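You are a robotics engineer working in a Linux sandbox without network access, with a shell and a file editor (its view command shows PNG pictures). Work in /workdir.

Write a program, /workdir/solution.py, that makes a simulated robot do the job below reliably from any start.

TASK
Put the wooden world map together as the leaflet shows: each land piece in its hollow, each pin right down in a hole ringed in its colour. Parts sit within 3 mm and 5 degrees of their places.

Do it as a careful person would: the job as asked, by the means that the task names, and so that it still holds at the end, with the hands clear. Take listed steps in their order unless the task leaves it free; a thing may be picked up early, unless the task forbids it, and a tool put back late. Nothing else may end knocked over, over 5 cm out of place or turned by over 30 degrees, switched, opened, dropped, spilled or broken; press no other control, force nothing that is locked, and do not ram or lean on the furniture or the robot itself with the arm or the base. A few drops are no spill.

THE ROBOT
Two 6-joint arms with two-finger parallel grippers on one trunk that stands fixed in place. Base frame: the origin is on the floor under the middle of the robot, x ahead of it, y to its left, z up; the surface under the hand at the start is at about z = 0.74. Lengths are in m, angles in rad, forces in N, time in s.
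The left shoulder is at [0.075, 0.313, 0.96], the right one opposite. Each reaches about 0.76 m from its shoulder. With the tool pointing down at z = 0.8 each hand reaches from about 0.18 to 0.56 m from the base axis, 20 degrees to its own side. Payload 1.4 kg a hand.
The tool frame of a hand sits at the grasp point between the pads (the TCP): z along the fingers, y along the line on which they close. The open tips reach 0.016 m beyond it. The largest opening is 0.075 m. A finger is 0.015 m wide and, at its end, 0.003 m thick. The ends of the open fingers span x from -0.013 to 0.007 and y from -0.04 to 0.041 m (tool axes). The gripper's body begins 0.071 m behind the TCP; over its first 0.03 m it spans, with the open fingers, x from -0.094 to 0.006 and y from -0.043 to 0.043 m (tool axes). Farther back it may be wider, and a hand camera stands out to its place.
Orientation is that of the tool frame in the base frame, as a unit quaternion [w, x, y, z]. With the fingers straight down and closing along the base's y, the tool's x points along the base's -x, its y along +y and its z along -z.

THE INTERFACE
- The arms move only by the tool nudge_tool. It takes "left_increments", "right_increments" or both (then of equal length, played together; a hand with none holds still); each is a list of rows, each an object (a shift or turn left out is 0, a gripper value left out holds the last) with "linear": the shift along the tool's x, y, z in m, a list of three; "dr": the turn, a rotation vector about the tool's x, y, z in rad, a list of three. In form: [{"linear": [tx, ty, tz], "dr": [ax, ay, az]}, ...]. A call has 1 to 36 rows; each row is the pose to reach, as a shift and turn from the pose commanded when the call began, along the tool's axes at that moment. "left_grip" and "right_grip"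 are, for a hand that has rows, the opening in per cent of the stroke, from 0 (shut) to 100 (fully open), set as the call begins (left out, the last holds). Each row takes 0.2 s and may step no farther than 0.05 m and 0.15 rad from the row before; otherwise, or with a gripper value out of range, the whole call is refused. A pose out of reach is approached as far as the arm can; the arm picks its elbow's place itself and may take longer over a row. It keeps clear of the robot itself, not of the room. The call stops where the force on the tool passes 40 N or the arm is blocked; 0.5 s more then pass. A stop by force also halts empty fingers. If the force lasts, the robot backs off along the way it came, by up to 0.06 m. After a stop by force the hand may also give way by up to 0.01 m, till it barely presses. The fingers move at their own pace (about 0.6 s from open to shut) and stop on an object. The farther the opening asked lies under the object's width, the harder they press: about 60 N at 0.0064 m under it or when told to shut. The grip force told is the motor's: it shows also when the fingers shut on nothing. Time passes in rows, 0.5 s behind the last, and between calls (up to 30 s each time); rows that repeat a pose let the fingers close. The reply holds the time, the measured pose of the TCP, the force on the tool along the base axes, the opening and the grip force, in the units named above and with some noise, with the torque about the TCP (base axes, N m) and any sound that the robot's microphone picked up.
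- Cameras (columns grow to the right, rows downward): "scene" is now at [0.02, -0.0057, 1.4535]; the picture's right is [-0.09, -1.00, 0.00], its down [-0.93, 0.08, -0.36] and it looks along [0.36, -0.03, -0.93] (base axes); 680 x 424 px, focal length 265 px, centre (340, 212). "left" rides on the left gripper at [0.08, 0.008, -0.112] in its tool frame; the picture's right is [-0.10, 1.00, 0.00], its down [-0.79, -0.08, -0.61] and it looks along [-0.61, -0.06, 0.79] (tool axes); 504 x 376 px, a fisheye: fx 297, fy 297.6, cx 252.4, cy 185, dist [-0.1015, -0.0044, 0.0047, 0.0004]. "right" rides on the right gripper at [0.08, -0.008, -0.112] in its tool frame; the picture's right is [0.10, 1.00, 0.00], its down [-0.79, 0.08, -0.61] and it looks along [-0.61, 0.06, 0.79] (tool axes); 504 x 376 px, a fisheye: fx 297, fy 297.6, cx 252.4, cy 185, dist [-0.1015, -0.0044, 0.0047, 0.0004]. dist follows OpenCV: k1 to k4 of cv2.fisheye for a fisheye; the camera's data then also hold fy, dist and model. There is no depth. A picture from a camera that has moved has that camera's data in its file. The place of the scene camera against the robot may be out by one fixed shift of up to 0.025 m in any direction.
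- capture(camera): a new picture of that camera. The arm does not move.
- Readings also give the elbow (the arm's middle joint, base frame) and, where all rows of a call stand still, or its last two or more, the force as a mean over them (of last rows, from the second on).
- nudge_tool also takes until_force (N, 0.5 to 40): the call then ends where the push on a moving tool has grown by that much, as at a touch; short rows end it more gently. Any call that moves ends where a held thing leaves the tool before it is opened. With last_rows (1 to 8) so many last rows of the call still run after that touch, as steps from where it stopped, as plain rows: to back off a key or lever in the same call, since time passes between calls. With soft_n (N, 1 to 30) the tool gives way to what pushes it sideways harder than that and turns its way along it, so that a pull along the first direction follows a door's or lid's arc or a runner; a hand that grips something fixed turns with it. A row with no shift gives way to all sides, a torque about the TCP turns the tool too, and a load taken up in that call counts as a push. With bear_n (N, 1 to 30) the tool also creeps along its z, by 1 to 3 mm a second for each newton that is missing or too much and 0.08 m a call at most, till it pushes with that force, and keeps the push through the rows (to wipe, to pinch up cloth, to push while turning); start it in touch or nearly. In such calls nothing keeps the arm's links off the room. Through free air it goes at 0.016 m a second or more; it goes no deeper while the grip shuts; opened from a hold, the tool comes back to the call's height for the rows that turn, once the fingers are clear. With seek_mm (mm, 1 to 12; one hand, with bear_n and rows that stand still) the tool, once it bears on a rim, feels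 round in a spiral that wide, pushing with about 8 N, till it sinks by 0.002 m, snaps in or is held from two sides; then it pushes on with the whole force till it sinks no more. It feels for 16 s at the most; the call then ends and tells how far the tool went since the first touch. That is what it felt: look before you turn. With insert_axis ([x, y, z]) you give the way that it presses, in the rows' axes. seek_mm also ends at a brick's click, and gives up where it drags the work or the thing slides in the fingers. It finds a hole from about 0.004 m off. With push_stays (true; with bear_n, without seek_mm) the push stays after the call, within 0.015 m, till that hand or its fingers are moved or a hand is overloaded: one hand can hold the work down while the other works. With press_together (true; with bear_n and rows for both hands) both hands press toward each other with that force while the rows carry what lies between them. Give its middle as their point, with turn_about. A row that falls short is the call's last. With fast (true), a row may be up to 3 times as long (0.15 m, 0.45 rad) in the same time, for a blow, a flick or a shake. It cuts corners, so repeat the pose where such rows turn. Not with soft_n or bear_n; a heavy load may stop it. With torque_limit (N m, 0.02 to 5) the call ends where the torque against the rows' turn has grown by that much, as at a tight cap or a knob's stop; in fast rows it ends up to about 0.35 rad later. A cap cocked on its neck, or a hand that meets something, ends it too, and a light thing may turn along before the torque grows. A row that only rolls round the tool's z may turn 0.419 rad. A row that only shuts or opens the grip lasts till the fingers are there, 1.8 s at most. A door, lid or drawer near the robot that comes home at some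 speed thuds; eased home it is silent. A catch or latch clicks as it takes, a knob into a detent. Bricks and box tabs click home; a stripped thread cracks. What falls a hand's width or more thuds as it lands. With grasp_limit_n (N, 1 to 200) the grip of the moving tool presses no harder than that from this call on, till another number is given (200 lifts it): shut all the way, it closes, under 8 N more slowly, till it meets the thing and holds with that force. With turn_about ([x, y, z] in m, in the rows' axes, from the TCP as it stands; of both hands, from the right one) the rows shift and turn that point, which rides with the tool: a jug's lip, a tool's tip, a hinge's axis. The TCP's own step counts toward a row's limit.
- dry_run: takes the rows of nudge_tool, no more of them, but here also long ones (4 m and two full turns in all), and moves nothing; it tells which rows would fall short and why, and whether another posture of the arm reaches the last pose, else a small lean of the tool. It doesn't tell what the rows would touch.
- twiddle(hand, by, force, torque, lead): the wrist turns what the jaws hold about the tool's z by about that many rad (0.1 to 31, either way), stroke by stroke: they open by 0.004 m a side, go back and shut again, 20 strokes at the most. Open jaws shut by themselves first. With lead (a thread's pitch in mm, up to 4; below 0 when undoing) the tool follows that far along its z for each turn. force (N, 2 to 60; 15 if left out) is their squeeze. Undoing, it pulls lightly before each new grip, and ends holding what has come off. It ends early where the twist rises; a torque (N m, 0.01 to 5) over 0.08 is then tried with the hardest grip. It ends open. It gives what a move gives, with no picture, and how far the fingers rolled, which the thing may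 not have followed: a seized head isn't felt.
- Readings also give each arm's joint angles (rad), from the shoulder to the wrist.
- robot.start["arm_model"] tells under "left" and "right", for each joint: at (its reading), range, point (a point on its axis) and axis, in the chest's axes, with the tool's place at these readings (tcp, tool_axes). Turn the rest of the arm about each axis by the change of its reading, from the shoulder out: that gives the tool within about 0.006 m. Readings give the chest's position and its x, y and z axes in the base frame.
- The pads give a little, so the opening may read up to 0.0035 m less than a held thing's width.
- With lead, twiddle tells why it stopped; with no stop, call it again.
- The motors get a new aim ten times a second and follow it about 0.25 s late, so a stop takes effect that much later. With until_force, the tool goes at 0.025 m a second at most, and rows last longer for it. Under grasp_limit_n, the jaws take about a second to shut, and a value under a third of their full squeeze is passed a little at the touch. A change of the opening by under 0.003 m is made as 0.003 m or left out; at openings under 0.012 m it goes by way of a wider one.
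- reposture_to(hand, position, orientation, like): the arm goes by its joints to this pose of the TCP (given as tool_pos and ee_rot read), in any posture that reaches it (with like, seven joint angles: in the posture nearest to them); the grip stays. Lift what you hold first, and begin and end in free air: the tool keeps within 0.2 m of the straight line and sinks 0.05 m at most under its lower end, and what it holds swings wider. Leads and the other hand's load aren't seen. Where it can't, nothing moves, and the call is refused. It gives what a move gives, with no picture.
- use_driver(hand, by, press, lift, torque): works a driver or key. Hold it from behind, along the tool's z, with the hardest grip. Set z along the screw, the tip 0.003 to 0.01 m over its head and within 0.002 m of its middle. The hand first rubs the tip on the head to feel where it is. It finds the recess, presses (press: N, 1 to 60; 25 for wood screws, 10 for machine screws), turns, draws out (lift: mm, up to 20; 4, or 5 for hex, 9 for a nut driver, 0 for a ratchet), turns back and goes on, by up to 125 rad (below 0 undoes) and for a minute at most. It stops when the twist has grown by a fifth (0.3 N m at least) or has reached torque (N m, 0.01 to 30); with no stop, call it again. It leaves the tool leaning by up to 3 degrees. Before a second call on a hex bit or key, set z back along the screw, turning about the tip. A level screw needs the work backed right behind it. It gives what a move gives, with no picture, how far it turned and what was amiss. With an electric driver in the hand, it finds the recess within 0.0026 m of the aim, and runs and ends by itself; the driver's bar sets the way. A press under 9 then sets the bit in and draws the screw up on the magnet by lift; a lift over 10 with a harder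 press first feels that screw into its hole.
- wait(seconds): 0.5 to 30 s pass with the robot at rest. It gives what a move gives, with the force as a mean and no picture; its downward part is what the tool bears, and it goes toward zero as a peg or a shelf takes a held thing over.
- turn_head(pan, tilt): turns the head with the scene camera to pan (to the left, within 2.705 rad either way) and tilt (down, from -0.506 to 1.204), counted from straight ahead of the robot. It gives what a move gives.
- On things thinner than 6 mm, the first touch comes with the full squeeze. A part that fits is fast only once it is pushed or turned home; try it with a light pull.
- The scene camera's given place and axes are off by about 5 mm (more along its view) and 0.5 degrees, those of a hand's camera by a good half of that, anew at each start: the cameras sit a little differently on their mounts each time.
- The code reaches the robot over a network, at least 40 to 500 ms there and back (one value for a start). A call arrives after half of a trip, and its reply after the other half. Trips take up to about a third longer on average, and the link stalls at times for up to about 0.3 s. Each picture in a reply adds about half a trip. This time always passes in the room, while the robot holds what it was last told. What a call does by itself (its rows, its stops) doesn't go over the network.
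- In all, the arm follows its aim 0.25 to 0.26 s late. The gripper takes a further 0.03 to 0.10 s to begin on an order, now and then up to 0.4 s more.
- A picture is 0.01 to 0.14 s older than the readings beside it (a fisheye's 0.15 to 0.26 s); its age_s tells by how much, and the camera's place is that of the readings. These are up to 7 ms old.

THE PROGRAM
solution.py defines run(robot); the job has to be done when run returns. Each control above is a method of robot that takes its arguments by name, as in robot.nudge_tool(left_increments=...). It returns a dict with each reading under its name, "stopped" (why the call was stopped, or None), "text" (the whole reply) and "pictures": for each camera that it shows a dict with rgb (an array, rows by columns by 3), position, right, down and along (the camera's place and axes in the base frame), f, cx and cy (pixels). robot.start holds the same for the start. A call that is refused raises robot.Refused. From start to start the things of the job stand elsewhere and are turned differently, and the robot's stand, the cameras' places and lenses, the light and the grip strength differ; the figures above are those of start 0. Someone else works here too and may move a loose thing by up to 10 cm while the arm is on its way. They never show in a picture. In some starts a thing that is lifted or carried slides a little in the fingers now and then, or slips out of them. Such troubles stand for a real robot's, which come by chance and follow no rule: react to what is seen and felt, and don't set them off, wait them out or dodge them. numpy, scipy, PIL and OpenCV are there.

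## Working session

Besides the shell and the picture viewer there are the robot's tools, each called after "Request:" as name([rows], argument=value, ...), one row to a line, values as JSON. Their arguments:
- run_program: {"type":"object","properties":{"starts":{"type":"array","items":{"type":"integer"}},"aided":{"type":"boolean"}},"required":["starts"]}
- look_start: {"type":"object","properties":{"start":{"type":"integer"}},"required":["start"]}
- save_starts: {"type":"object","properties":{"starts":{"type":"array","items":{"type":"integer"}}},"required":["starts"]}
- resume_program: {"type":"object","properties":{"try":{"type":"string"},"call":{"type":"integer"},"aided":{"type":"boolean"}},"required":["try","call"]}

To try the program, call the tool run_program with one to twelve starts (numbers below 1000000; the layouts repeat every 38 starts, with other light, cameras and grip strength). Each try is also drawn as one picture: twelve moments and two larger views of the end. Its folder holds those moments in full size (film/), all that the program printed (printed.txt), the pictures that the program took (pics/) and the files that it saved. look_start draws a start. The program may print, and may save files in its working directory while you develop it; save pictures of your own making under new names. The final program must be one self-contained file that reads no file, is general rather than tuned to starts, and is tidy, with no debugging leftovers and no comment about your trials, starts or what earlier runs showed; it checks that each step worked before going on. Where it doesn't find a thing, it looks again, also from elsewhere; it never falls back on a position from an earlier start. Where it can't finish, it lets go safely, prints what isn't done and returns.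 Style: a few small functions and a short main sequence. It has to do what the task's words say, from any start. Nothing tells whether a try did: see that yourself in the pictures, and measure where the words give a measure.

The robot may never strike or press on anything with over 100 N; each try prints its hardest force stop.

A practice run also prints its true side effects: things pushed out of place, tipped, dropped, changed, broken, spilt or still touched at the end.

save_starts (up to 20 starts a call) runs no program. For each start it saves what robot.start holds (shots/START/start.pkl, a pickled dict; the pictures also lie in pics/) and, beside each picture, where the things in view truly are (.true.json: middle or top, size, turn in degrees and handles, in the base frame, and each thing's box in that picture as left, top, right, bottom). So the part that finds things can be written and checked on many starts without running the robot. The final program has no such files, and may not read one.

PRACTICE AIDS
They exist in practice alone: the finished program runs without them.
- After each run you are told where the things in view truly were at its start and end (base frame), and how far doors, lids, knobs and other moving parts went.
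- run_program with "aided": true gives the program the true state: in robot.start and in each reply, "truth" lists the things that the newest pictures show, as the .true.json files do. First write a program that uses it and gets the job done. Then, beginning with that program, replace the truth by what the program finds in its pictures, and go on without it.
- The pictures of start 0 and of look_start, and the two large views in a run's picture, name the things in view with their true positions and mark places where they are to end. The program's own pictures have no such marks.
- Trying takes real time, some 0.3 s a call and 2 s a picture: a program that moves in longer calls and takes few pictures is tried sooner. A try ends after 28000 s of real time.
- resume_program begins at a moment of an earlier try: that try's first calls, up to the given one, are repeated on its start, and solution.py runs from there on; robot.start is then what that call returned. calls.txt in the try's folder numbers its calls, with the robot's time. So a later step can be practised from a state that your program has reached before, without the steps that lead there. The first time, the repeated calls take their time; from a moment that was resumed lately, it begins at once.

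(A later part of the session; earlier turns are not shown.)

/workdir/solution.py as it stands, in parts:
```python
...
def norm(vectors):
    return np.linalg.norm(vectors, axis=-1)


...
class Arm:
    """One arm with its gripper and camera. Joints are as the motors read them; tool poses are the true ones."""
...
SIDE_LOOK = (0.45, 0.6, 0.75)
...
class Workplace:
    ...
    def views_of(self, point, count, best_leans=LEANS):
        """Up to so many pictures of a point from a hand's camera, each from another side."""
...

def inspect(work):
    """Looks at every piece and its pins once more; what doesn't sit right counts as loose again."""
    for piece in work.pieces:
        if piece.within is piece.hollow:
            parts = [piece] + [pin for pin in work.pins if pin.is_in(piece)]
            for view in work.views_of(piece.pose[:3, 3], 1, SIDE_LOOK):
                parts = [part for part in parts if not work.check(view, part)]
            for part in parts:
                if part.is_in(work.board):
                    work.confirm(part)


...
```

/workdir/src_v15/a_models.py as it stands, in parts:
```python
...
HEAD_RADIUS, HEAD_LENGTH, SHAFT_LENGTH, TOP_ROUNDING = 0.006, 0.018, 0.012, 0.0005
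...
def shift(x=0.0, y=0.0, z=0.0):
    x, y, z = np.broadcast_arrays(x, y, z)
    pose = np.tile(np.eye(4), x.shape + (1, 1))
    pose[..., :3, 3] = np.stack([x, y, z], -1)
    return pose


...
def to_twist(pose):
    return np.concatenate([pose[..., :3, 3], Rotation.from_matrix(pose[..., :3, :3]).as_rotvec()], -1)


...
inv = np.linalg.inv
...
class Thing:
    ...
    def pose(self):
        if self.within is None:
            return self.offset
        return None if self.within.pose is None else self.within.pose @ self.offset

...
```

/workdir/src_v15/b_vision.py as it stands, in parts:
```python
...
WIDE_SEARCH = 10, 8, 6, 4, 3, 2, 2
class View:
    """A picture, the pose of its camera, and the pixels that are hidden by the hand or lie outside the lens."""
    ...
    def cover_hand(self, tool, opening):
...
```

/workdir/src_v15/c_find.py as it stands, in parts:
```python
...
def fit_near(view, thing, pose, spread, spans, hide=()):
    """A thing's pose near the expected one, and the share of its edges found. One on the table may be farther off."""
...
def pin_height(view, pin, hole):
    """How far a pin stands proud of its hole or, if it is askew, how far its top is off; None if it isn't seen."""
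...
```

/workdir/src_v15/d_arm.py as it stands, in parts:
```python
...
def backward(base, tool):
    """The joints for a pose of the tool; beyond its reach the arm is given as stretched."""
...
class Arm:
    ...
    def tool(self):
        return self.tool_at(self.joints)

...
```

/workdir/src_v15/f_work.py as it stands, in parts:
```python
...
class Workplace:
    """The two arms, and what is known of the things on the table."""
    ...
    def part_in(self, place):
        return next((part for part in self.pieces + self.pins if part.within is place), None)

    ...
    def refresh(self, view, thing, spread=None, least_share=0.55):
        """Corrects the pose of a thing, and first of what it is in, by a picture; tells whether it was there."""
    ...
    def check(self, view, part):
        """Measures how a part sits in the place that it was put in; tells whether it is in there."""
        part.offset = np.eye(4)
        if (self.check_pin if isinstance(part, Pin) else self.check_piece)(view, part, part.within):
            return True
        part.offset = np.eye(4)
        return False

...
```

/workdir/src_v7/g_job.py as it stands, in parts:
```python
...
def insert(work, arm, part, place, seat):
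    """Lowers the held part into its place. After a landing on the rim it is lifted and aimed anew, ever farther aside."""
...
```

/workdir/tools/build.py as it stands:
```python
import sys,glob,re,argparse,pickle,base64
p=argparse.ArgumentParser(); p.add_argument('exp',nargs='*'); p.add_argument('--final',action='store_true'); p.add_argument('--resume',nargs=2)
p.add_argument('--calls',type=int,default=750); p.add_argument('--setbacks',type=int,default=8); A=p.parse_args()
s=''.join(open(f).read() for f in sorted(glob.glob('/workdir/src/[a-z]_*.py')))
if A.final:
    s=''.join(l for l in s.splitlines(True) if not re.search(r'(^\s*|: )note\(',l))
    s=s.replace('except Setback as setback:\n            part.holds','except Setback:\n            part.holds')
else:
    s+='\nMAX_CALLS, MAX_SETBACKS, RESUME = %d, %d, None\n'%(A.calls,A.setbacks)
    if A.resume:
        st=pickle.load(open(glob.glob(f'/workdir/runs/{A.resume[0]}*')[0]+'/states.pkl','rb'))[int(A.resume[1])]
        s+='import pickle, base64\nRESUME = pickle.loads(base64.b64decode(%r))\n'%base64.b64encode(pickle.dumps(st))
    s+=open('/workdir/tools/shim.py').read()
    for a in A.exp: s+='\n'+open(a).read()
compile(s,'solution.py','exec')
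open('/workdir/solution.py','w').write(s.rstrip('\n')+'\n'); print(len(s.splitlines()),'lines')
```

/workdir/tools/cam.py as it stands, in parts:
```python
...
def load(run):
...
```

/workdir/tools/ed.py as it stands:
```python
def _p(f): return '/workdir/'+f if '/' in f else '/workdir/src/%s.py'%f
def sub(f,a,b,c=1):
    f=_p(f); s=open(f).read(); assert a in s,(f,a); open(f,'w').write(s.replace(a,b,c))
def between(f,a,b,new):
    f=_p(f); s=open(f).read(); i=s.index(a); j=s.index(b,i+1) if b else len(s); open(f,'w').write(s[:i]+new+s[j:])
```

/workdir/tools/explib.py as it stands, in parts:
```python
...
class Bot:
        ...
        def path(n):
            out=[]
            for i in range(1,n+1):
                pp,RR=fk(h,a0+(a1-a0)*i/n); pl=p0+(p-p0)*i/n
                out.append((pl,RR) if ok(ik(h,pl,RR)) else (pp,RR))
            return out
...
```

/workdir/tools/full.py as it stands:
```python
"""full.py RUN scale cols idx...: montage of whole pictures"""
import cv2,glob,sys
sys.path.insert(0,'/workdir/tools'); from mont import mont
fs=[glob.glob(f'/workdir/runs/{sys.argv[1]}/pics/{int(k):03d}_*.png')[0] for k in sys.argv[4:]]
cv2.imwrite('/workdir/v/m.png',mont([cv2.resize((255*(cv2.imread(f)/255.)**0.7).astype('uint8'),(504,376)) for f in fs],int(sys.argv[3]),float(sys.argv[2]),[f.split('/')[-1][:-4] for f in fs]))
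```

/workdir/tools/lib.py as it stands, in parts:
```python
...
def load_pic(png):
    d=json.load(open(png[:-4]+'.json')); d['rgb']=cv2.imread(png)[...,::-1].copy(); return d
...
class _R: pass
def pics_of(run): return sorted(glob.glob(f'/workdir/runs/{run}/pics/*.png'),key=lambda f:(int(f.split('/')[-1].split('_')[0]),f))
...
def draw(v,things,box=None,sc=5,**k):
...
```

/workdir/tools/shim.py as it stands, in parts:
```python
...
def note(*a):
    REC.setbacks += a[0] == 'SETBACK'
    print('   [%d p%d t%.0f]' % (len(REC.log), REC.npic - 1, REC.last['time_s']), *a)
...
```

View /workdir/v/m.png

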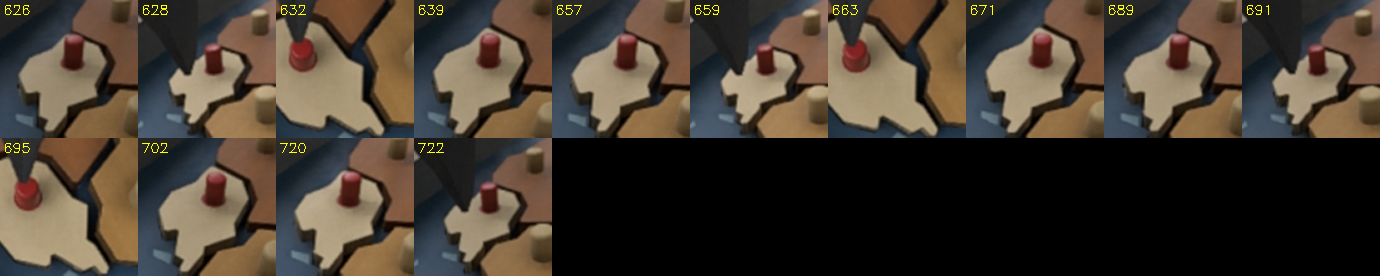

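```bash
cd /workdir && cat tools/lib.py | head -40; ls tools | tr '\n' ' '; grep -n "def views_of" -A14 solution.py; grep -n "def fit_near" -A16 solution.py; grep -n "def expectation" -A22 solution.py; grep -n "^SIDE_LOOK\|^WIDE_SEARCH\|SIDE_LOOK =" solution.py
```

```text
import glob,pickle,sys,json
for _f in sorted(glob.glob('/workdir/src/[a-z]_*.py')): exec(compile(open(_f).read(),_f,'exec'))
np.set_printoptions(precision=2, suppress=True, linewidth=220)
def note(*a): print('   ',*a)
def load_pic(png):
    d=json.load(open(png[:-4]+'.json')); d['rgb']=cv2.imread(png)[...,::-1].copy(); return d
def truth_of(start):
    out={}
    for f in glob.glob(f'/workdir/shots/{start%38}/pics/*.true.json'):
        d=json.load(open(f))
        for t in [v for v in d.values() if isinstance(v,list)][0]: out[(t['name'],tuple(t['centre']))]=t
    return list(out.values())
NAMES={'Greenland':'greenland piece','South America':'south america piece','North America':'north america piece','Australia':'australia piece','Europe':'europe piece','Africa':'africa piece','Asia':'asia piece','board':'map board'}
def tpose(t): return shift(t['centre'][0],t['centre'][1],t['foot_top_z'][0])@turn('z',np.radians(t['yaw']))
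def tw(a,b): return to_twist(inv(a)@b)*1000
class _R: pass
def pics_of(run): return sorted(glob.glob(f'/workdir/runs/{run}/pics/*.png'),key=lambda f:(int(f.split('/')[-1].split('_')[0]),f))
def truth(p): return ''
def moments(run,calls=None):
    """yields (call, work, view, truth list, arm) for each picture of a run, with the state as it was when it was taken"""
    start,log=pickle.load(open(f'/workdir/runs/{run}/log.pkl','rb')); states=pickle.load(open(f'/workdir/runs/{run}/states.pkl','rb'))
    r=_R(); r.start=start; w=Workplace(r); caps=[i for i,e in enumerate(log) if e[0]=='capture']; fs=pics_of(run)[-len(caps):]
    things,places=[w.board,w.holder,w.leaflet,*w.pieces,*w.pins],[*(p.hollow for p in w.pieces),*w.holes,*w.holder.holes,*w.arms,None]
    for i,f in zip(caps,fs):
        if i+1 not in states or calls is not None and i+1 not in calls: continue
        st=states[i+1]; cam=log[i][1]['camera']
        for t,(o,k) in zip(things,st['things']): t.offset,t.within=o,places[k]
        for a,d in zip(w.arms,st['arms']): vars(a).update(d)
        vars(w).update(st['work']); pic=dict(log[i][2]['pictures'][cam],rgb=cv2.imread(f)[...,::-1].copy())
        if cam=='scene':
            v=View(pic); v.pose,v.grey=w.head_error@v.pose,v.table_grey(); a=None
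        else:
            a=w.arms[cam=='right']; v=View(pic,a.tool@a.mount); v.cover_hand(a.tool,a.opening); v.grey=a.grey
        yield i+1,w,v,log[i][2].get('truth') or [],a
def draw(v,things,box=None,sc=5,**k):
    im=cv2.resize((255*(v.rgb/255.)**0.8).clip(0,255).astype('uint8')[...,::-1],None,fx=sc,fy=sc,interpolation=cv2.INTER_CUBIC)
    for t,pose in things:
        P=v.project(apply(pose,t.edges(apply(inv(pose),v.pose[None,:3,3])[0],**k)[:,:3]))
        for p,b in zip(P,v.sample(v.blind,P[None])[0]): cv2.circle(im,tuple(int(c) for c in (p+.5)*sc),1,(255,0,255) if b else (0,255,0),-1)
        if isinstance(t,Pin): cv2.circle(im,tuple(int(c) for c in (v.project(apply(pose,t.marks))[0]+.5)*sc),3,(255,255,0),1)
at.py ba_board.py ba_finger.py ba_joint.py ba_piece.py board.pkl build.py cam.py crop.py ed.py edge.py exp1.py exp2.py exp3.py exp4.py exp5.py explib.py full.py init_model.py kin.py kinfit.py last.py lib.py mont.py pr.sh rectv.py rep.py replay.py sb.sh seq.py shim.py t_637.py t_637b.py t_655.py t_693.py t_again.py t_askew.py t_att.py t_bias.py t_bite.py t_body.py t_cal.py t_check.py t_check2.py t_check3.py t_check4.py t_chk.py t_class.py t_det.py t_empty.py t_entry.py t_felt.py t_first.py t_fuzz.py t_hand.py t_holder.py t_holds.py t_inhand.py t_ins.py t_inset.py t_land.py t_leaf.py t_leaf2.py t_let.py t_let2.py t_let3.py t_lie.py t_log.py t_mock.py t_mount.py t_na.py t_noway.py t_noway2.py t_over.py t_pin0.py t_pin1.py t_pinch2.py t_plan.py t_press.py t_pressplan.py t_push.py t_res.py t_seat.py t_side.py t_stat.py t_stuck.py t_stuck2.py t_survey.py t_tilt.py t_track.py t_true.py t_under.py t_wayout.py t_x.py t_xy.py t_z.py view.py x_body.py x_deep.py x_neg.py x_push.py x_runup.py x_self.py x_stuck.py x_stuck2.py x_sync.py x_tilt.py zoom.py 1207:    def views_of(self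, point, count, best_leans=LEANS):
1208-        """Up to so many pictures of a point from a hand's camera, each from another side."""
1209-        arms = [arm for arm in self.arms if self.part_in(arm)] or self.arms
1210-        arms = sorted(arms, key=lambda arm: norm(arm.base[:2, 3] - point[:2]))
1211-        for leans, arm, swing in itertools.product((best_leans, LEANS), arms, (0, 1.2, -1.2, 0.6, -0.6)):
1212-            poses = viewpoints(arm, height_map(self.things(but=arm)), [point], (0.22, 0.26, 0.3), [swing], leans, 0.035)
1213-            if len(poses) and not self.time_is_up():
1214-                self.travel(arm, poses[0], None if self.part_in(arm) else STROKE, margin=0.03)
1215-                yield arm.look()
1216-                count -= 1
1217-                if not count:
1218-                    return
1219-
1220-    # ------------------------------------------------------------ getting the bearings
1221-
591:def fit_near(view, thing, pose, spread, spans, hide=()):
592-    """A thing's pose near the expected one, and the share of its edges found. One on the table may be farther off."""
593-    best = view.fit(thing.edges, pose, spread, spans, hide, foot=thing.within is None or is_held_pin(thing))
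594-    if thing.within is None and best[1] < 0.8:
595-        fits = [view.fit(thing.edges, shift(*aside) @ pose, spread, spans, hide) for aside in 0.01 * circle(6)[0]]
596-        best = max([best] + [fit for fit in fits if fit[1] > 0.75], key=lambda fit: fit[1])
597-    return best
598-
599-
600-def is_held_pin(thing):
601-    return isinstance(thing, Pin) and isinstance(thing.within, Arm)
602-
603-
604-def find_held_pin(view, pin, pose, spread, spans):
605-    """The pose of a held pin after the least slip that gives its place in the picture; None if that isn't clear."""
606-    found, share = fit_near(view, pin, pose, spread, spans)
607-    ray, slip = (apply(inv(pose), other[None, :3, 3])[0] for other in (view.pose, found))
574:def expectation(thing):
575-    """Where a thing is expected, how far it may be from there along and about its axes, and the search's spans."""
576-    if isinstance(thing, Board):
577-        return levelled(thing.pose), [0.004] * 3 + [0.01] * 3, WIDE_SEARCH
578-    if isinstance(thing, Pin):
579-        if isinstance(thing.within, Place):
580-            return settled(thing), [0.0005] * 3 + [0.005] * 3 + [3], WIDE_SEARCH[3:]
581-        if thing.within is not None:
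582-            return thing.pose, [0.0007, 0.0007, 0.0012] + [0.005] * 3 + [3], WIDE_SEARCH[2:]
583-        return thing.pose, [0.0001, 0.01, 0.01, 0.15, 0.002, 0.002, 3], WIDE_SEARCH
584-    if isinstance(thing.within, Place):
585-        return settled(thing), [0.0006, 0.0006, 0.0003, 0.003, 0.003, 0.01], WIDE_SEARCH[3:]
586-    if thing.within is not None:
587-        return thing.pose, [0.002] * 3 + [0.02] * 3, WIDE_SEARCH[2:]
588-    return thing.pose, [0.005] * 3 + [0.012, 0.012, 0.05], WIDE_SEARCH
589-
590-
591-def fit_near(view, thing, pose, spread, spans, hide=()):
592-    """A thing's pose near the expected one, and the share of its edges found. One on the table may be farther off."""
593-    best = view.fit(thing.edges, pose, spread, spans, hide, foot=thing.within is None or is_held_pin(thing))
594-    if thing.within is None and best[1] < 0.8:
595-        fits = [view.fit(thing.edges, shift(*aside) @ pose, spread, spans, hide) for aside in 0.01 * circle(6)[0]]
596-        best = max([best] + [fit for fit in fits if fit[1] > 0.75], key=lambda fit: fit[1])
362:WIDE_SEARCH = 10, 8, 6, 4, 3, 2, 2
894:SIDE_LOOK = (0.45, 0.6, 0.75)
```

```bash
cd /workdir && cmp solution.py final_067.py && echo same; cat tools/t_655.py; grep -n "def look" -A8 solution.py; grep -n "def find_board" -A16 solution.py
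```

```text
same
import sys,re; sys.path.insert(0,'/workdir/tools')
import lib
from lib import *
lib.note=lambda *a:None
run='046_start655'
start=pickle.load(open('/workdir/shots/655/start.pkl','rb')); st=pickle.load(open(f'/workdir/runs/{run}/states.pkl','rb'))[345]
r=lib._R(); r.start=start; w=Workplace(r)
things,places=[w.board,w.holder,w.leaflet,*w.pieces,*w.pins],[*(p.hollow for p in w.pieces),*w.holes,*w.holder.holes,*w.arms,None]
fs=pics_of(run); ims=[]
for f in [f for f in fs if '/537_' in f]+[fs[-2]]:
    for t,(o,k) in zip(things,st['things']): t.offset,t.within=o,places[k]
    for a,d in zip(w.arms,st['arms']): vars(a).update(d)
    a=w.arms['right' in f]; pic=load_pic(f); a.joints=backward(a.base,View(pic).pose@inv(a.mount0))
    v=View(pic,a.tool@a.mount); v.cover_hand(a.tool,0.075); v.grey=a.grey
    hole=[h for h in w.holes if h.within.name=='Africa'][0]; p=[p for p in w.pins if p.colour=='yellow' and p.within is None][0]; p.put(hole.pose,hole)
    print(f[-14:],w.refresh(v,hole),pin_height(v,p,hole)); print(to_twist(hole.within.offset)*1000)
    for tilt in (0.005,0.1):
        spread = [0.0003, 0.0003, 0.004, tilt, tilt, 0.005, 0.5]
        for pose in hole.pose @ shift(z=[0.008,0.004,0]):
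            po,sh=fit_near(v,p,pose,spread,WIDE_SEARCH[3:])
            print(tilt,round(sh,2),((inv(hole.pose) @ po @ shift(z=HEAD_LENGTH))[:3, 3] - [0, 0, HEAD_LENGTH - TOP_ROUNDING])*1000,v.shows_colour(p,po))
        if tilt<0.01: ims.append(draw(v,[(hole.within,hole.within.pose),(p,po)],50,7,foot=False))
cv2.imwrite('/workdir/v/m.png',np.hstack(ims))
872:    def look(self):
873-        view = View(self.robot.capture(camera=self.name)['pictures'][self.name], self.tool @ self.mount)
874-        view.cover_hand(self.tool, self.opening)
875-        view.grey = self.grey
876-        return view
877-
878-    def find_mount(self, rgb):
879-        """Learns from the fingers' outlines in a picture where the camera truly sits on the hand."""
880-        view = View(dict(self.robot.start['pictures'][self.name], rgb=rgb), self.mount)
536:def find_board(view, board, middle, reach, directions, tilt):
537-    places, colours, seen = view.flatten(middle, reach + np.array([0.16, 0.26]), TABLE + BOARD_TOP, 0.003)
538-    warmth = (colours[..., 0] - colours[..., 2]) / (colours.sum(-1) + 20)
539-    layers = [(widened(board.outline, 0.02), -1), (board.outline, 1)]
540-    layers += [(hollow, -1) for hollow in board.hollows.values()]
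541-    spans = (5, 4, 3, 2, 2) if view.fisheye is None else (16, 12, 8, 6, 4, 3, 2, 2)
542-    best = 0.6, None
543-    for _, pose in best_matches(places, seen * np.clip((-0.07 - warmth) / 0.05, -1, 1), layers, directions, 3):
544-        pose, share = view.fit(board.edges, pose @ shift(z=-BOARD_TOP), [0.03] * 3 + [tilt, tilt, 0.1], spans)
545-        best = max(best, (share, pose), key=lambda entry: entry[0])
546-    return best[1]
547-
548-
549-def find_leaflet(view, leaflet, board):
550-    """The leaflet's pose, from the white strip along its foot."""
551-    places, colours, seen = view.flatten((0.62, 0), (0.3, 0.58), TABLE, 0.003, [board])
552-    white = np.where(seen, np.clip(((colours / view.grey).min(-1) - 1.3) / 0.15, -1, 1), -1)
```

```bash
cd /workdir && cat > tools/t_778.py <<'EOF'
import sys,re; sys.path.insert(0,'/workdir/tools')
import lib
from lib import *
lib.note=lambda *a:None
run='068_start778'
start=pickle.load(open('/workdir/shots/778/start.pkl','rb')); S=pickle.load(open(f'/workdir/runs/{run}/states.pkl','rb')); st=S[max(S)]
r=lib._R(); r.start=start; w=Workplace(r)
things,places=[w.board,w.holder,w.leaflet,*w.pieces,*w.pins],[*(p.hollow for p in w.pieces),*w.holes,*w.holder.holes,*w.arms,None]
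for t,(o,k) in zip(things,st['things']): t.offset,t.within=o,places[k]
for a,d in zip(w.arms,st['arms']): vars(a).update(d)
for p in w.pieces: p.offset,p.within=np.eye(4),p.hollow
for p in w.pins: p.within=None
for h in w.holes:
    p=[p for p in w.pins if p.colour==h.colour and p.within is None][0]; p.offset,p.within=np.eye(4),h
hole=[h for h in w.holes if h.within.name=='Europe'][0]; p=w.part_in(hole); E=hole.within
fs=pics_of(run); ims=[]
for k in (626,628,639,657,659,671,689,691,702,720,722):
    f=[f for f in fs if '/%d_'%k in f][0]
    a=w.arms['right' in f]; pic=load_pic(f); a.joints=backward(a.base,View(pic).pose@inv(a.mount0))
    v=View(pic,a.tool@a.mount); v.cover_hand(a.tool,0.075); v.grey=a.grey
    ok=w.check(v,E) if k in (626,657,689,720) else None
    p.offset=np.eye(4)
    print(k,ok,w.refresh(v,hole),pin_height(v,p,hole),to_twist(E.offset)*1000,(v.pose-hole.pose)[:3,3])
    for tilt in (0.005,0.1):
        spread = [0.0003, 0.0003, 0.004, tilt, tilt, 0.005, 0.5]
        F=[fit_near(v,p,pose,spread,WIDE_SEARCH[3:]) for pose in hole.pose @ shift(z=[0,0.004,0.008])]
        print('    ',tilt,*[(round(sh,2),(((inv(hole.pose) @ po @ shift(z=HEAD_LENGTH))[:3, 3] - [0, 0, HEAD_LENGTH - TOP_ROUNDING])*1000).round(1).tolist()) for po,sh in F])
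        if tilt<0.01 and k in (626,639,720): ims.append(draw(v,[(E,E.pose),(p,max(F,key=lambda x:x[1])[0])],35,6,foot=False))
cv2.imwrite('/workdir/v/m.png',np.hstack(ims))
EOF
python tools/t_778.py 2>&1 | sed 's/np.float64//g'
```

```text
626 True True 0.0022057957972742995 [ 0.09 -0.39 -0.2  -0.38  1.96 10.02] [ 0.07 -0.17  0.13]
     0.005 ((0.89), [0.0, -0.0, 2.2]) ((0.89), [-0.0, -0.0, 2.2]) ((0.36), [0.0, -0.1, 8.5])
     0.1 ((0.91), [0.0, -0.0, 2.2]) ((0.92), [-0.2, -0.2, 2.3]) ((0.92), [-0.1, -0.1, 2.3])
628 None True 0.0013031561243968023 [-0.15 -0.48 -0.2  -0.56  1.39 10.43] [ 0.11 -0.19  0.14]
     0.005 ((1.0), [0.1, -0.1, 1.3]) ((1.0), [0.0, -0.1, 1.3]) ((0.31), [0.2, -0.2, 8.5])
     0.1 ((1.0), [-0.7, -0.6, 1.6]) ((1.0), [-0.8, -0.7, 1.6]) ((0.3), [0.4, -0.9, 8.5])
639 None True 1.2389957210322135e-05 [ 0.17 -0.55 -0.23 -1.73  2.33  7.7 ] [ 0.07 -0.15  0.15]
     0.005 ((1.0), [0.0, -0.0, -0.1]) ((0.64), [0.0, 0.0, 6.6]) ((0.64), [-0.0, 0.0, 6.6])
     0.1 ((1.0), [-1.1, -0.6, 0.7]) ((0.66), [0.4, 0.2, 6.4]) ((0.64), [0.2, 0.1, 6.5])
657 True True 0.0020030343048724657 [ 0.13 -0.4  -0.32 -1.1   2.08  7.78] [ 0.07 -0.16  0.13]
     0.005 ((0.91), [0.0, -0.0, 2.0]) ((0.91), [-0.0, -0.0, 2.0]) ((0.34), [0.1, -0.1, 8.5])
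     0.1 ((0.89), [-0.8, -0.6, 2.4]) ((0.91), [-1.0, -0.7, 2.5]) ((0.17), [0.5, -0.4, 12.1])
659 None True 0.0013086037065479766 [-0.17 -0.45 -0.22 -0.27  0.98 10.4 ] [ 0.11 -0.19  0.14]
     0.005 ((1.0), [0.0, -0.0, 1.3]) ((1.0), [0.0, -0.0, 1.3]) ((0.31), [0.1, -0.2, 8.5])
     0.1 ((1.0), [-0.7, -0.6, 1.6]) ((1.0), [-0.8, -0.6, 1.6]) ((0.34), [0.4, -0.7, 8.5])
671 None True 1.825370849273275e-05 [ 0.01 -0.52 -0.22 -1.27  2.14  6.67] [ 0.07 -0.15  0.15]
     0.005 ((1.0), [0.0, -0.0, -0.3]) ((0.66), [0.0, -0.0, 6.5]) ((0.64), [0.0, -0.0, 6.5])
     0.1 ((1.0), [-0.5, -0.3, 0.0]) ((0.68), [1.1, 0.4, 5.9]) ((0.68), [1.0, 0.4, 5.9])
689 True True 0.002268211690200743 [-0.07 -0.41 -0.25 -0.76  1.93  6.53] [ 0.07 -0.17  0.13]
     0.005 ((0.91), [0.0, -0.1, 2.3]) ((0.91), [0.0, -0.1, 2.3]) ((0.28), [0.1, -0.2, 8.5])
     0.1 ((0.92), [0.1, -0.2, 2.3]) ((0.92), [-0.2, -0.3, 2.4]) ((0.28), [0.5, -0.9, 9.4])
691 None True 0.001264884380067845 [-0.34 -0.41 -0.19  0.1   1.72 10.44] [ 0.11 -0.19  0.14]
     0.005 ((1.0), [0.0, -0.0, 1.3]) ((1.0), [0.0, -0.1, 1.2]) ((0.33), [0.2, -0.3, 8.5])
     0.1 ((1.0), [-0.1, -0.2, 1.3]) ((1.0), [-0.2, -0.3, 1.4]) ((0.28), [0.5, -0.9, 8.5])
702 None True 0.0004296649255588105 [-0.09 -0.55 -0.23 -1.44  2.22  6.86] [ 0.07 -0.15  0.15]
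     0.005 ((1.0), [0.2, -0.4, -0.5]) ((0.66), [0.2, -0.3, 6.6]) ((0.66), [0.2, -0.3, 6.7])
     0.1 ((1.0), [0.2, -0.5, -0.5]) ((0.68), [0.8, -0.5, 6.2]) ((0.67), [0.4, -0.7, 6.5])
720 True True 0.0023534166561256526 [-0.07 -0.52 -0.23 -1.06  1.66  5.11] [ 0.07 -0.16  0.14]
     0.005 ((0.83), [0.2, -0.3, 2.3]) ((0.83), [0.2, -0.3, 2.3]) ((0.25), [0.2, -0.4, 9.4])
     0.1 ((0.85), [0.0, -0.5, 2.4]) ((0.85), [-0.1, -0.6, 2.5]) ((0.36), [1.0, -1.7, 7.3])
722 None True 0.0015555817585284468 [-0.33 -0.52 -0.19  0.03  1.7   8.81] [ 0.11 -0.19  0.14]
     0.005 ((0.98), [0.2, -0.3, 1.5]) ((0.98), [0.2, -0.3, 1.5]) ((0.26), [0.2, -0.3, 8.5])
     0.1 ((1.0), [-0.5, -1.1, 1.8]) ((1.0), [-0.5, -1.0, 1.7]) ((0.3), [0.6, -1.3, 8.4])
```

View /workdir/v/m.png

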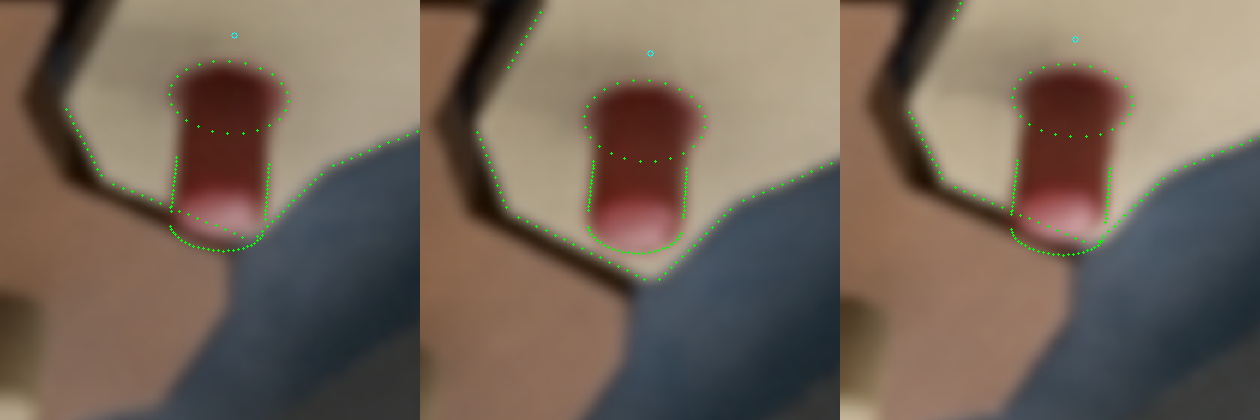

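```bash
cd /workdir && idx(){ ls runs/$1/pics/*.png | sed 's#.*/##; s#_.*##' | awk -v a=$2 -v b=$3 '$1+0>=a && $1+0<=b' | sort -n | uniq | tr '\n' ' '; }; python tools/full.py 068_start766 0.31 10 $(idx 068_start766 207 404) && cp v/m.png v/m1.png; python tools/full.py 068_start766 0.31 10 $(idx 068_start766 67 206) && cp v/m.png v/m2.png; grep -n "def viewpoints" -A16 solution.py; grep -n "^LEANS" solution.py
```

```text
1108:def viewpoints(arm, heights, targets, distances, swings, leans, margin):
1109-    """Tool poses from which the hand's camera sees a target just ahead of the fingers, the easiest first."""
1110-    poses = []
1111-    for target, distance, swing, lean in itertools.product(targets, distances, swings, leans):
1112-        attitude = pointing_down(np.arctan2(*(target[1::-1] - arm.base[1::-1, 3])) + swing, lean)
1113-        poses.append(shift(*target) @ attitude @ shift(*(distance * np.array([0.37, 0, -0.93]) - arm.mount[:3, 3])))
1114-    poses = np.array(poses)
1115-    costs = posture_cost(arm, poses)
1116-    costs[clearance(heights, poses, hand_cloud(STROKE)) < margin] = np.inf
1117-    return poses[np.argsort(costs)[:np.isfinite(costs).sum()]]
1118-
1119-
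1120-
1121-# ---------------------------------------------------------------- the workplace
1122-
1123-class Workplace:
1124-    """The two arms, and what is known of the things on the table."""
893:LEANS = (0.0, 0.15, 0.3, 0.45, 0.6, 0.75, 0.87, -0.2, -0.4)
```

View /workdir/v/m1.png

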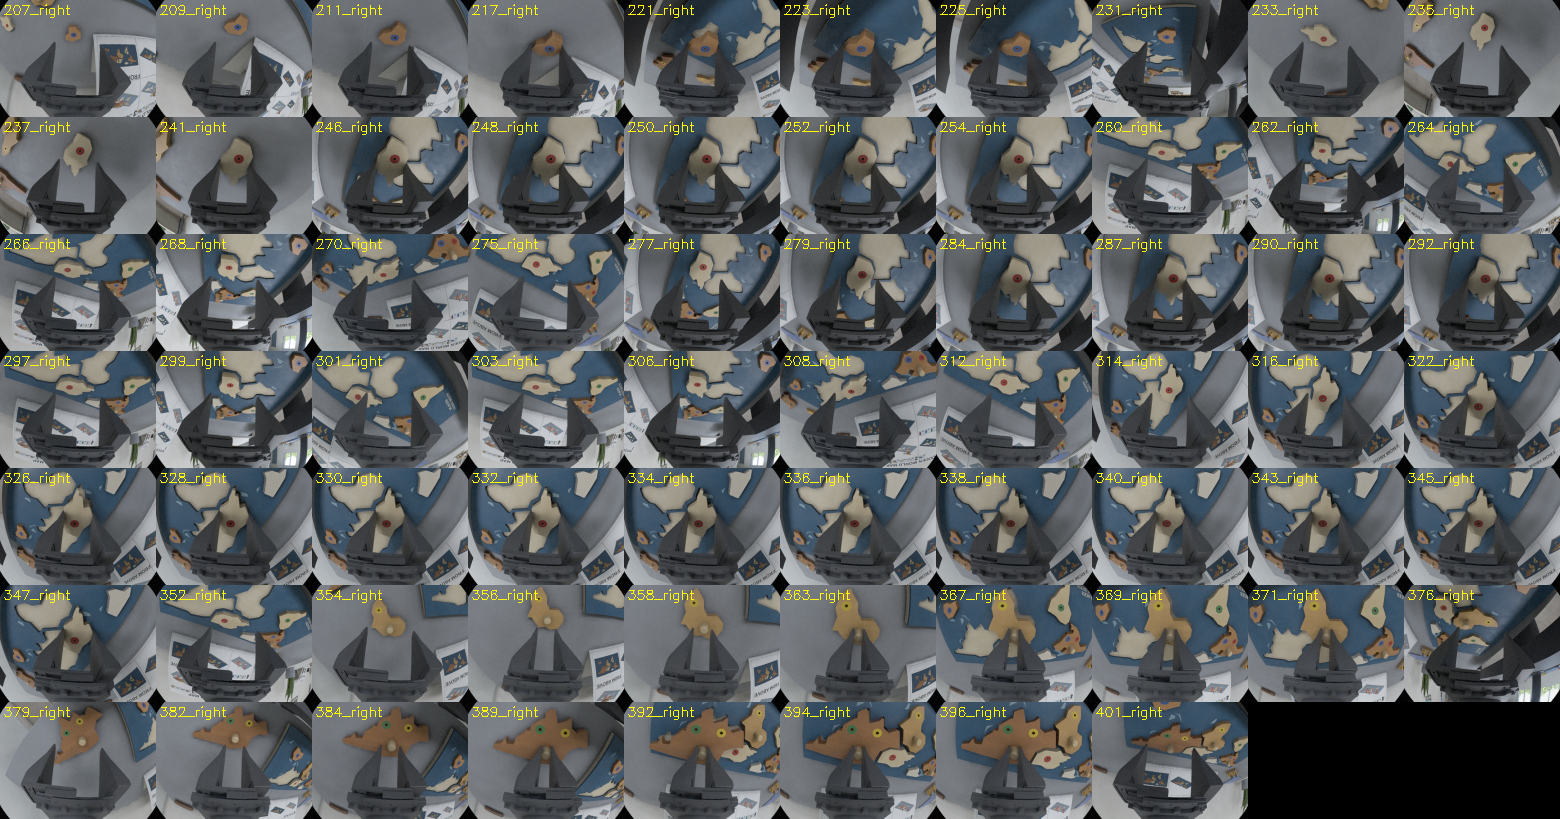

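View /workdir/v/m2.png

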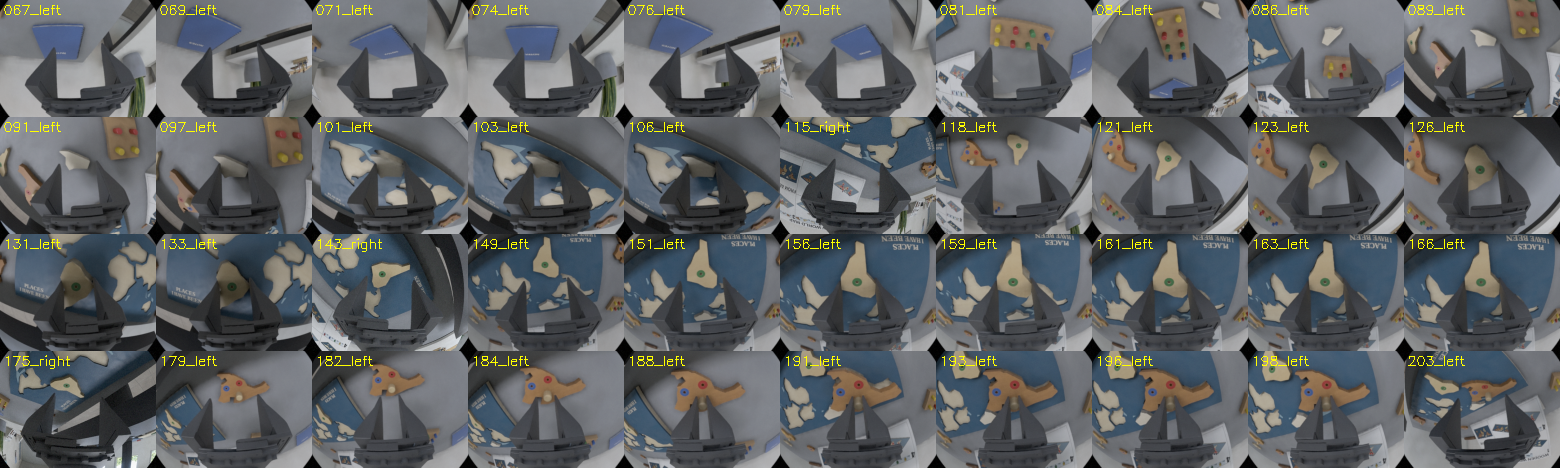

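```bash
cd /workdir && python - <<'EOF'
import cv2,glob,numpy as np
ims=[]
for k in (260,262,270,297,299,308,352,376):
    f=glob.glob(f'runs/068_start766/pics/{k}_*.png')[0]
    im=cv2.resize((255*(cv2.imread(f)[50:170,190:310][::-1,::-1]/255.)**0.75).astype('uint8'),None,fx=2.7,fy=2.7,interpolation=cv2.INTER_CUBIC); cv2.putText(im,str(k),(3,14),0,0.5,(0,255,255)); ims.append(im)
cv2.imwrite('v/m.png',np.vstack([np.hstack(ims[:4]),np.hstack(ims[4:])]))
EOF
```

```text
(no output)
```

View /workdir/v/m.png

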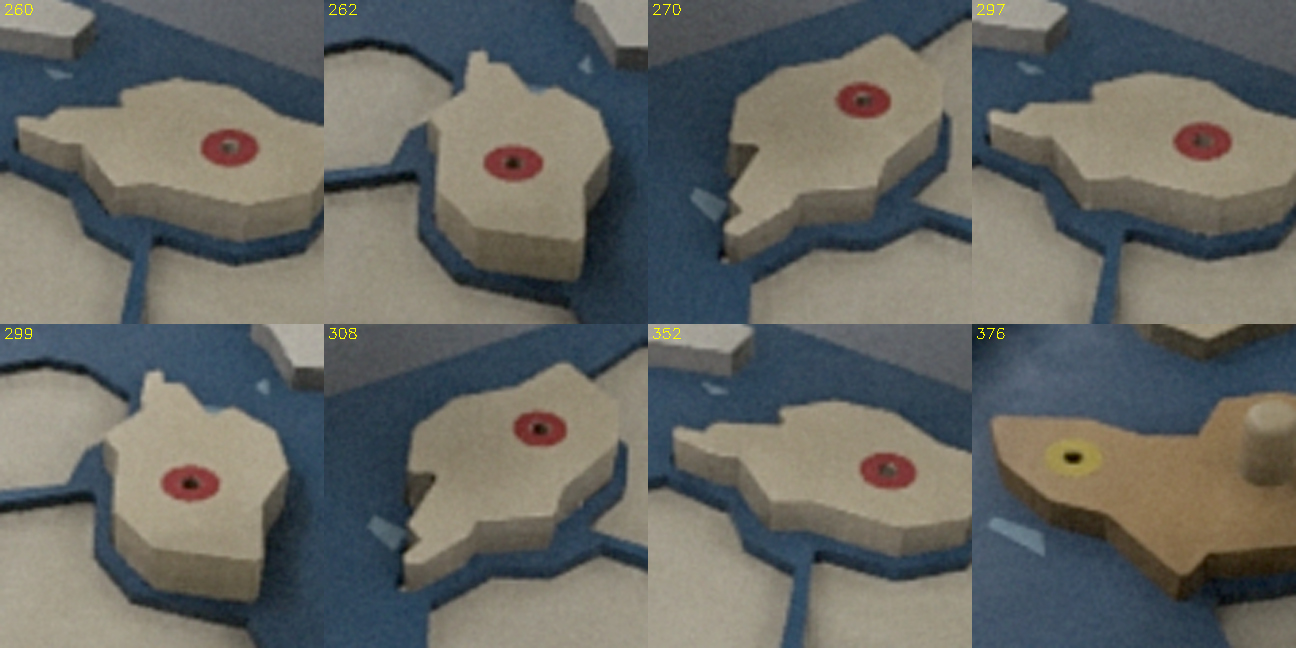

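```bash
cd /workdir && python - <<'EOF'
import sys; sys.path.insert(0,'tools')
from ed import *
sub('g_job','''def inspect(work):
    """Looks at every piece and its pins once more; what doesn't sit right counts as loose again."""
''','''def inspect(work, attempt):
    """Looks at every piece and its pins once more; what doesn't sit right counts as loose again.

    Each attempt looks a little more steeply, as an edge right behind a pin's top can make the pin seem taller.
    """
''')
sub('g_job','work.views_of(piece.pose[:3, 3], 1, SIDE_LOOK)','work.views_of(piece.pose[:3, 3], 1, np.subtract(SIDE_LOOK, 0.07 * attempt))')
sub('g_job','            inspect(work)\n','            inspect(work, attempt)\n')
EOF
python tools/build.py --final && diff final_067.py solution.py; awk 'length>120' solution.py | wc -l; grep -c "note(\|truth" solution.py; cp solution.py final_069.py; cp -r src src_v16
cat > tools/t_insp.py <<'EOF'
exec(open('/workdir/tools/t_778.py').read().split("hole=[h for")[0])
for attempt in range(4):
    out=[]
    for piece in w.pieces:
        pt=piece.pose[:3,3]; got=[]
        w.travel=lambda arm,pose,*a,**k: got.append((arm,pose)); w.time_is_up=lambda:False
        Arm.look=lambda a:None
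        list(w.views_of(pt,1,np.subtract(SIDE_LOOK,0.07*attempt)))
        arm,pose=got[0]; d=(pose@arm.mount)[:3,3]-pt; out.append('%s%d'%(arm.name[0],np.degrees(np.arctan2(norm(d[:2]),d[2]))))
    print(attempt,out)
EOF
python tools/t_insp.py
```

```text
1821 lines
1780,1781c1780,1784
< def inspect(work):
<     """Looks at every piece and its pins once more; what doesn't sit right counts as loose again."""
---
> def inspect(work, attempt):
>     """Looks at every piece and its pins once more; what doesn't sit right counts as loose again.
> 
>     Each attempt looks a little more steeply, as an edge right behind a pin's top can make the pin seem taller.
>     """
1785c1788
<             for view in work.views_of(piece.pose[:3, 3], 1, SIDE_LOOK):
---
>             for view in work.views_of(piece.pose[:3, 3], 1, np.subtract(SIDE_LOOK, 0.07 * attempt)):
1814c1817
<             inspect(work)
---
>             inspect(work, attempt)
0
0
0 ['r47', 'r47', 'l47', 'r47', 'r47', 'r47', 'r47']
1 ['l43', 'r43', 'l52', 'r43', 'r43', 'r43', 'r43']
2 ['r39', 'r39', 'l48', 'r39', 'r39', 'r39', 'r39']
3 ['r35', 'r35', 'r35', 'r35', 'r35', 'r35', 'r35']
```

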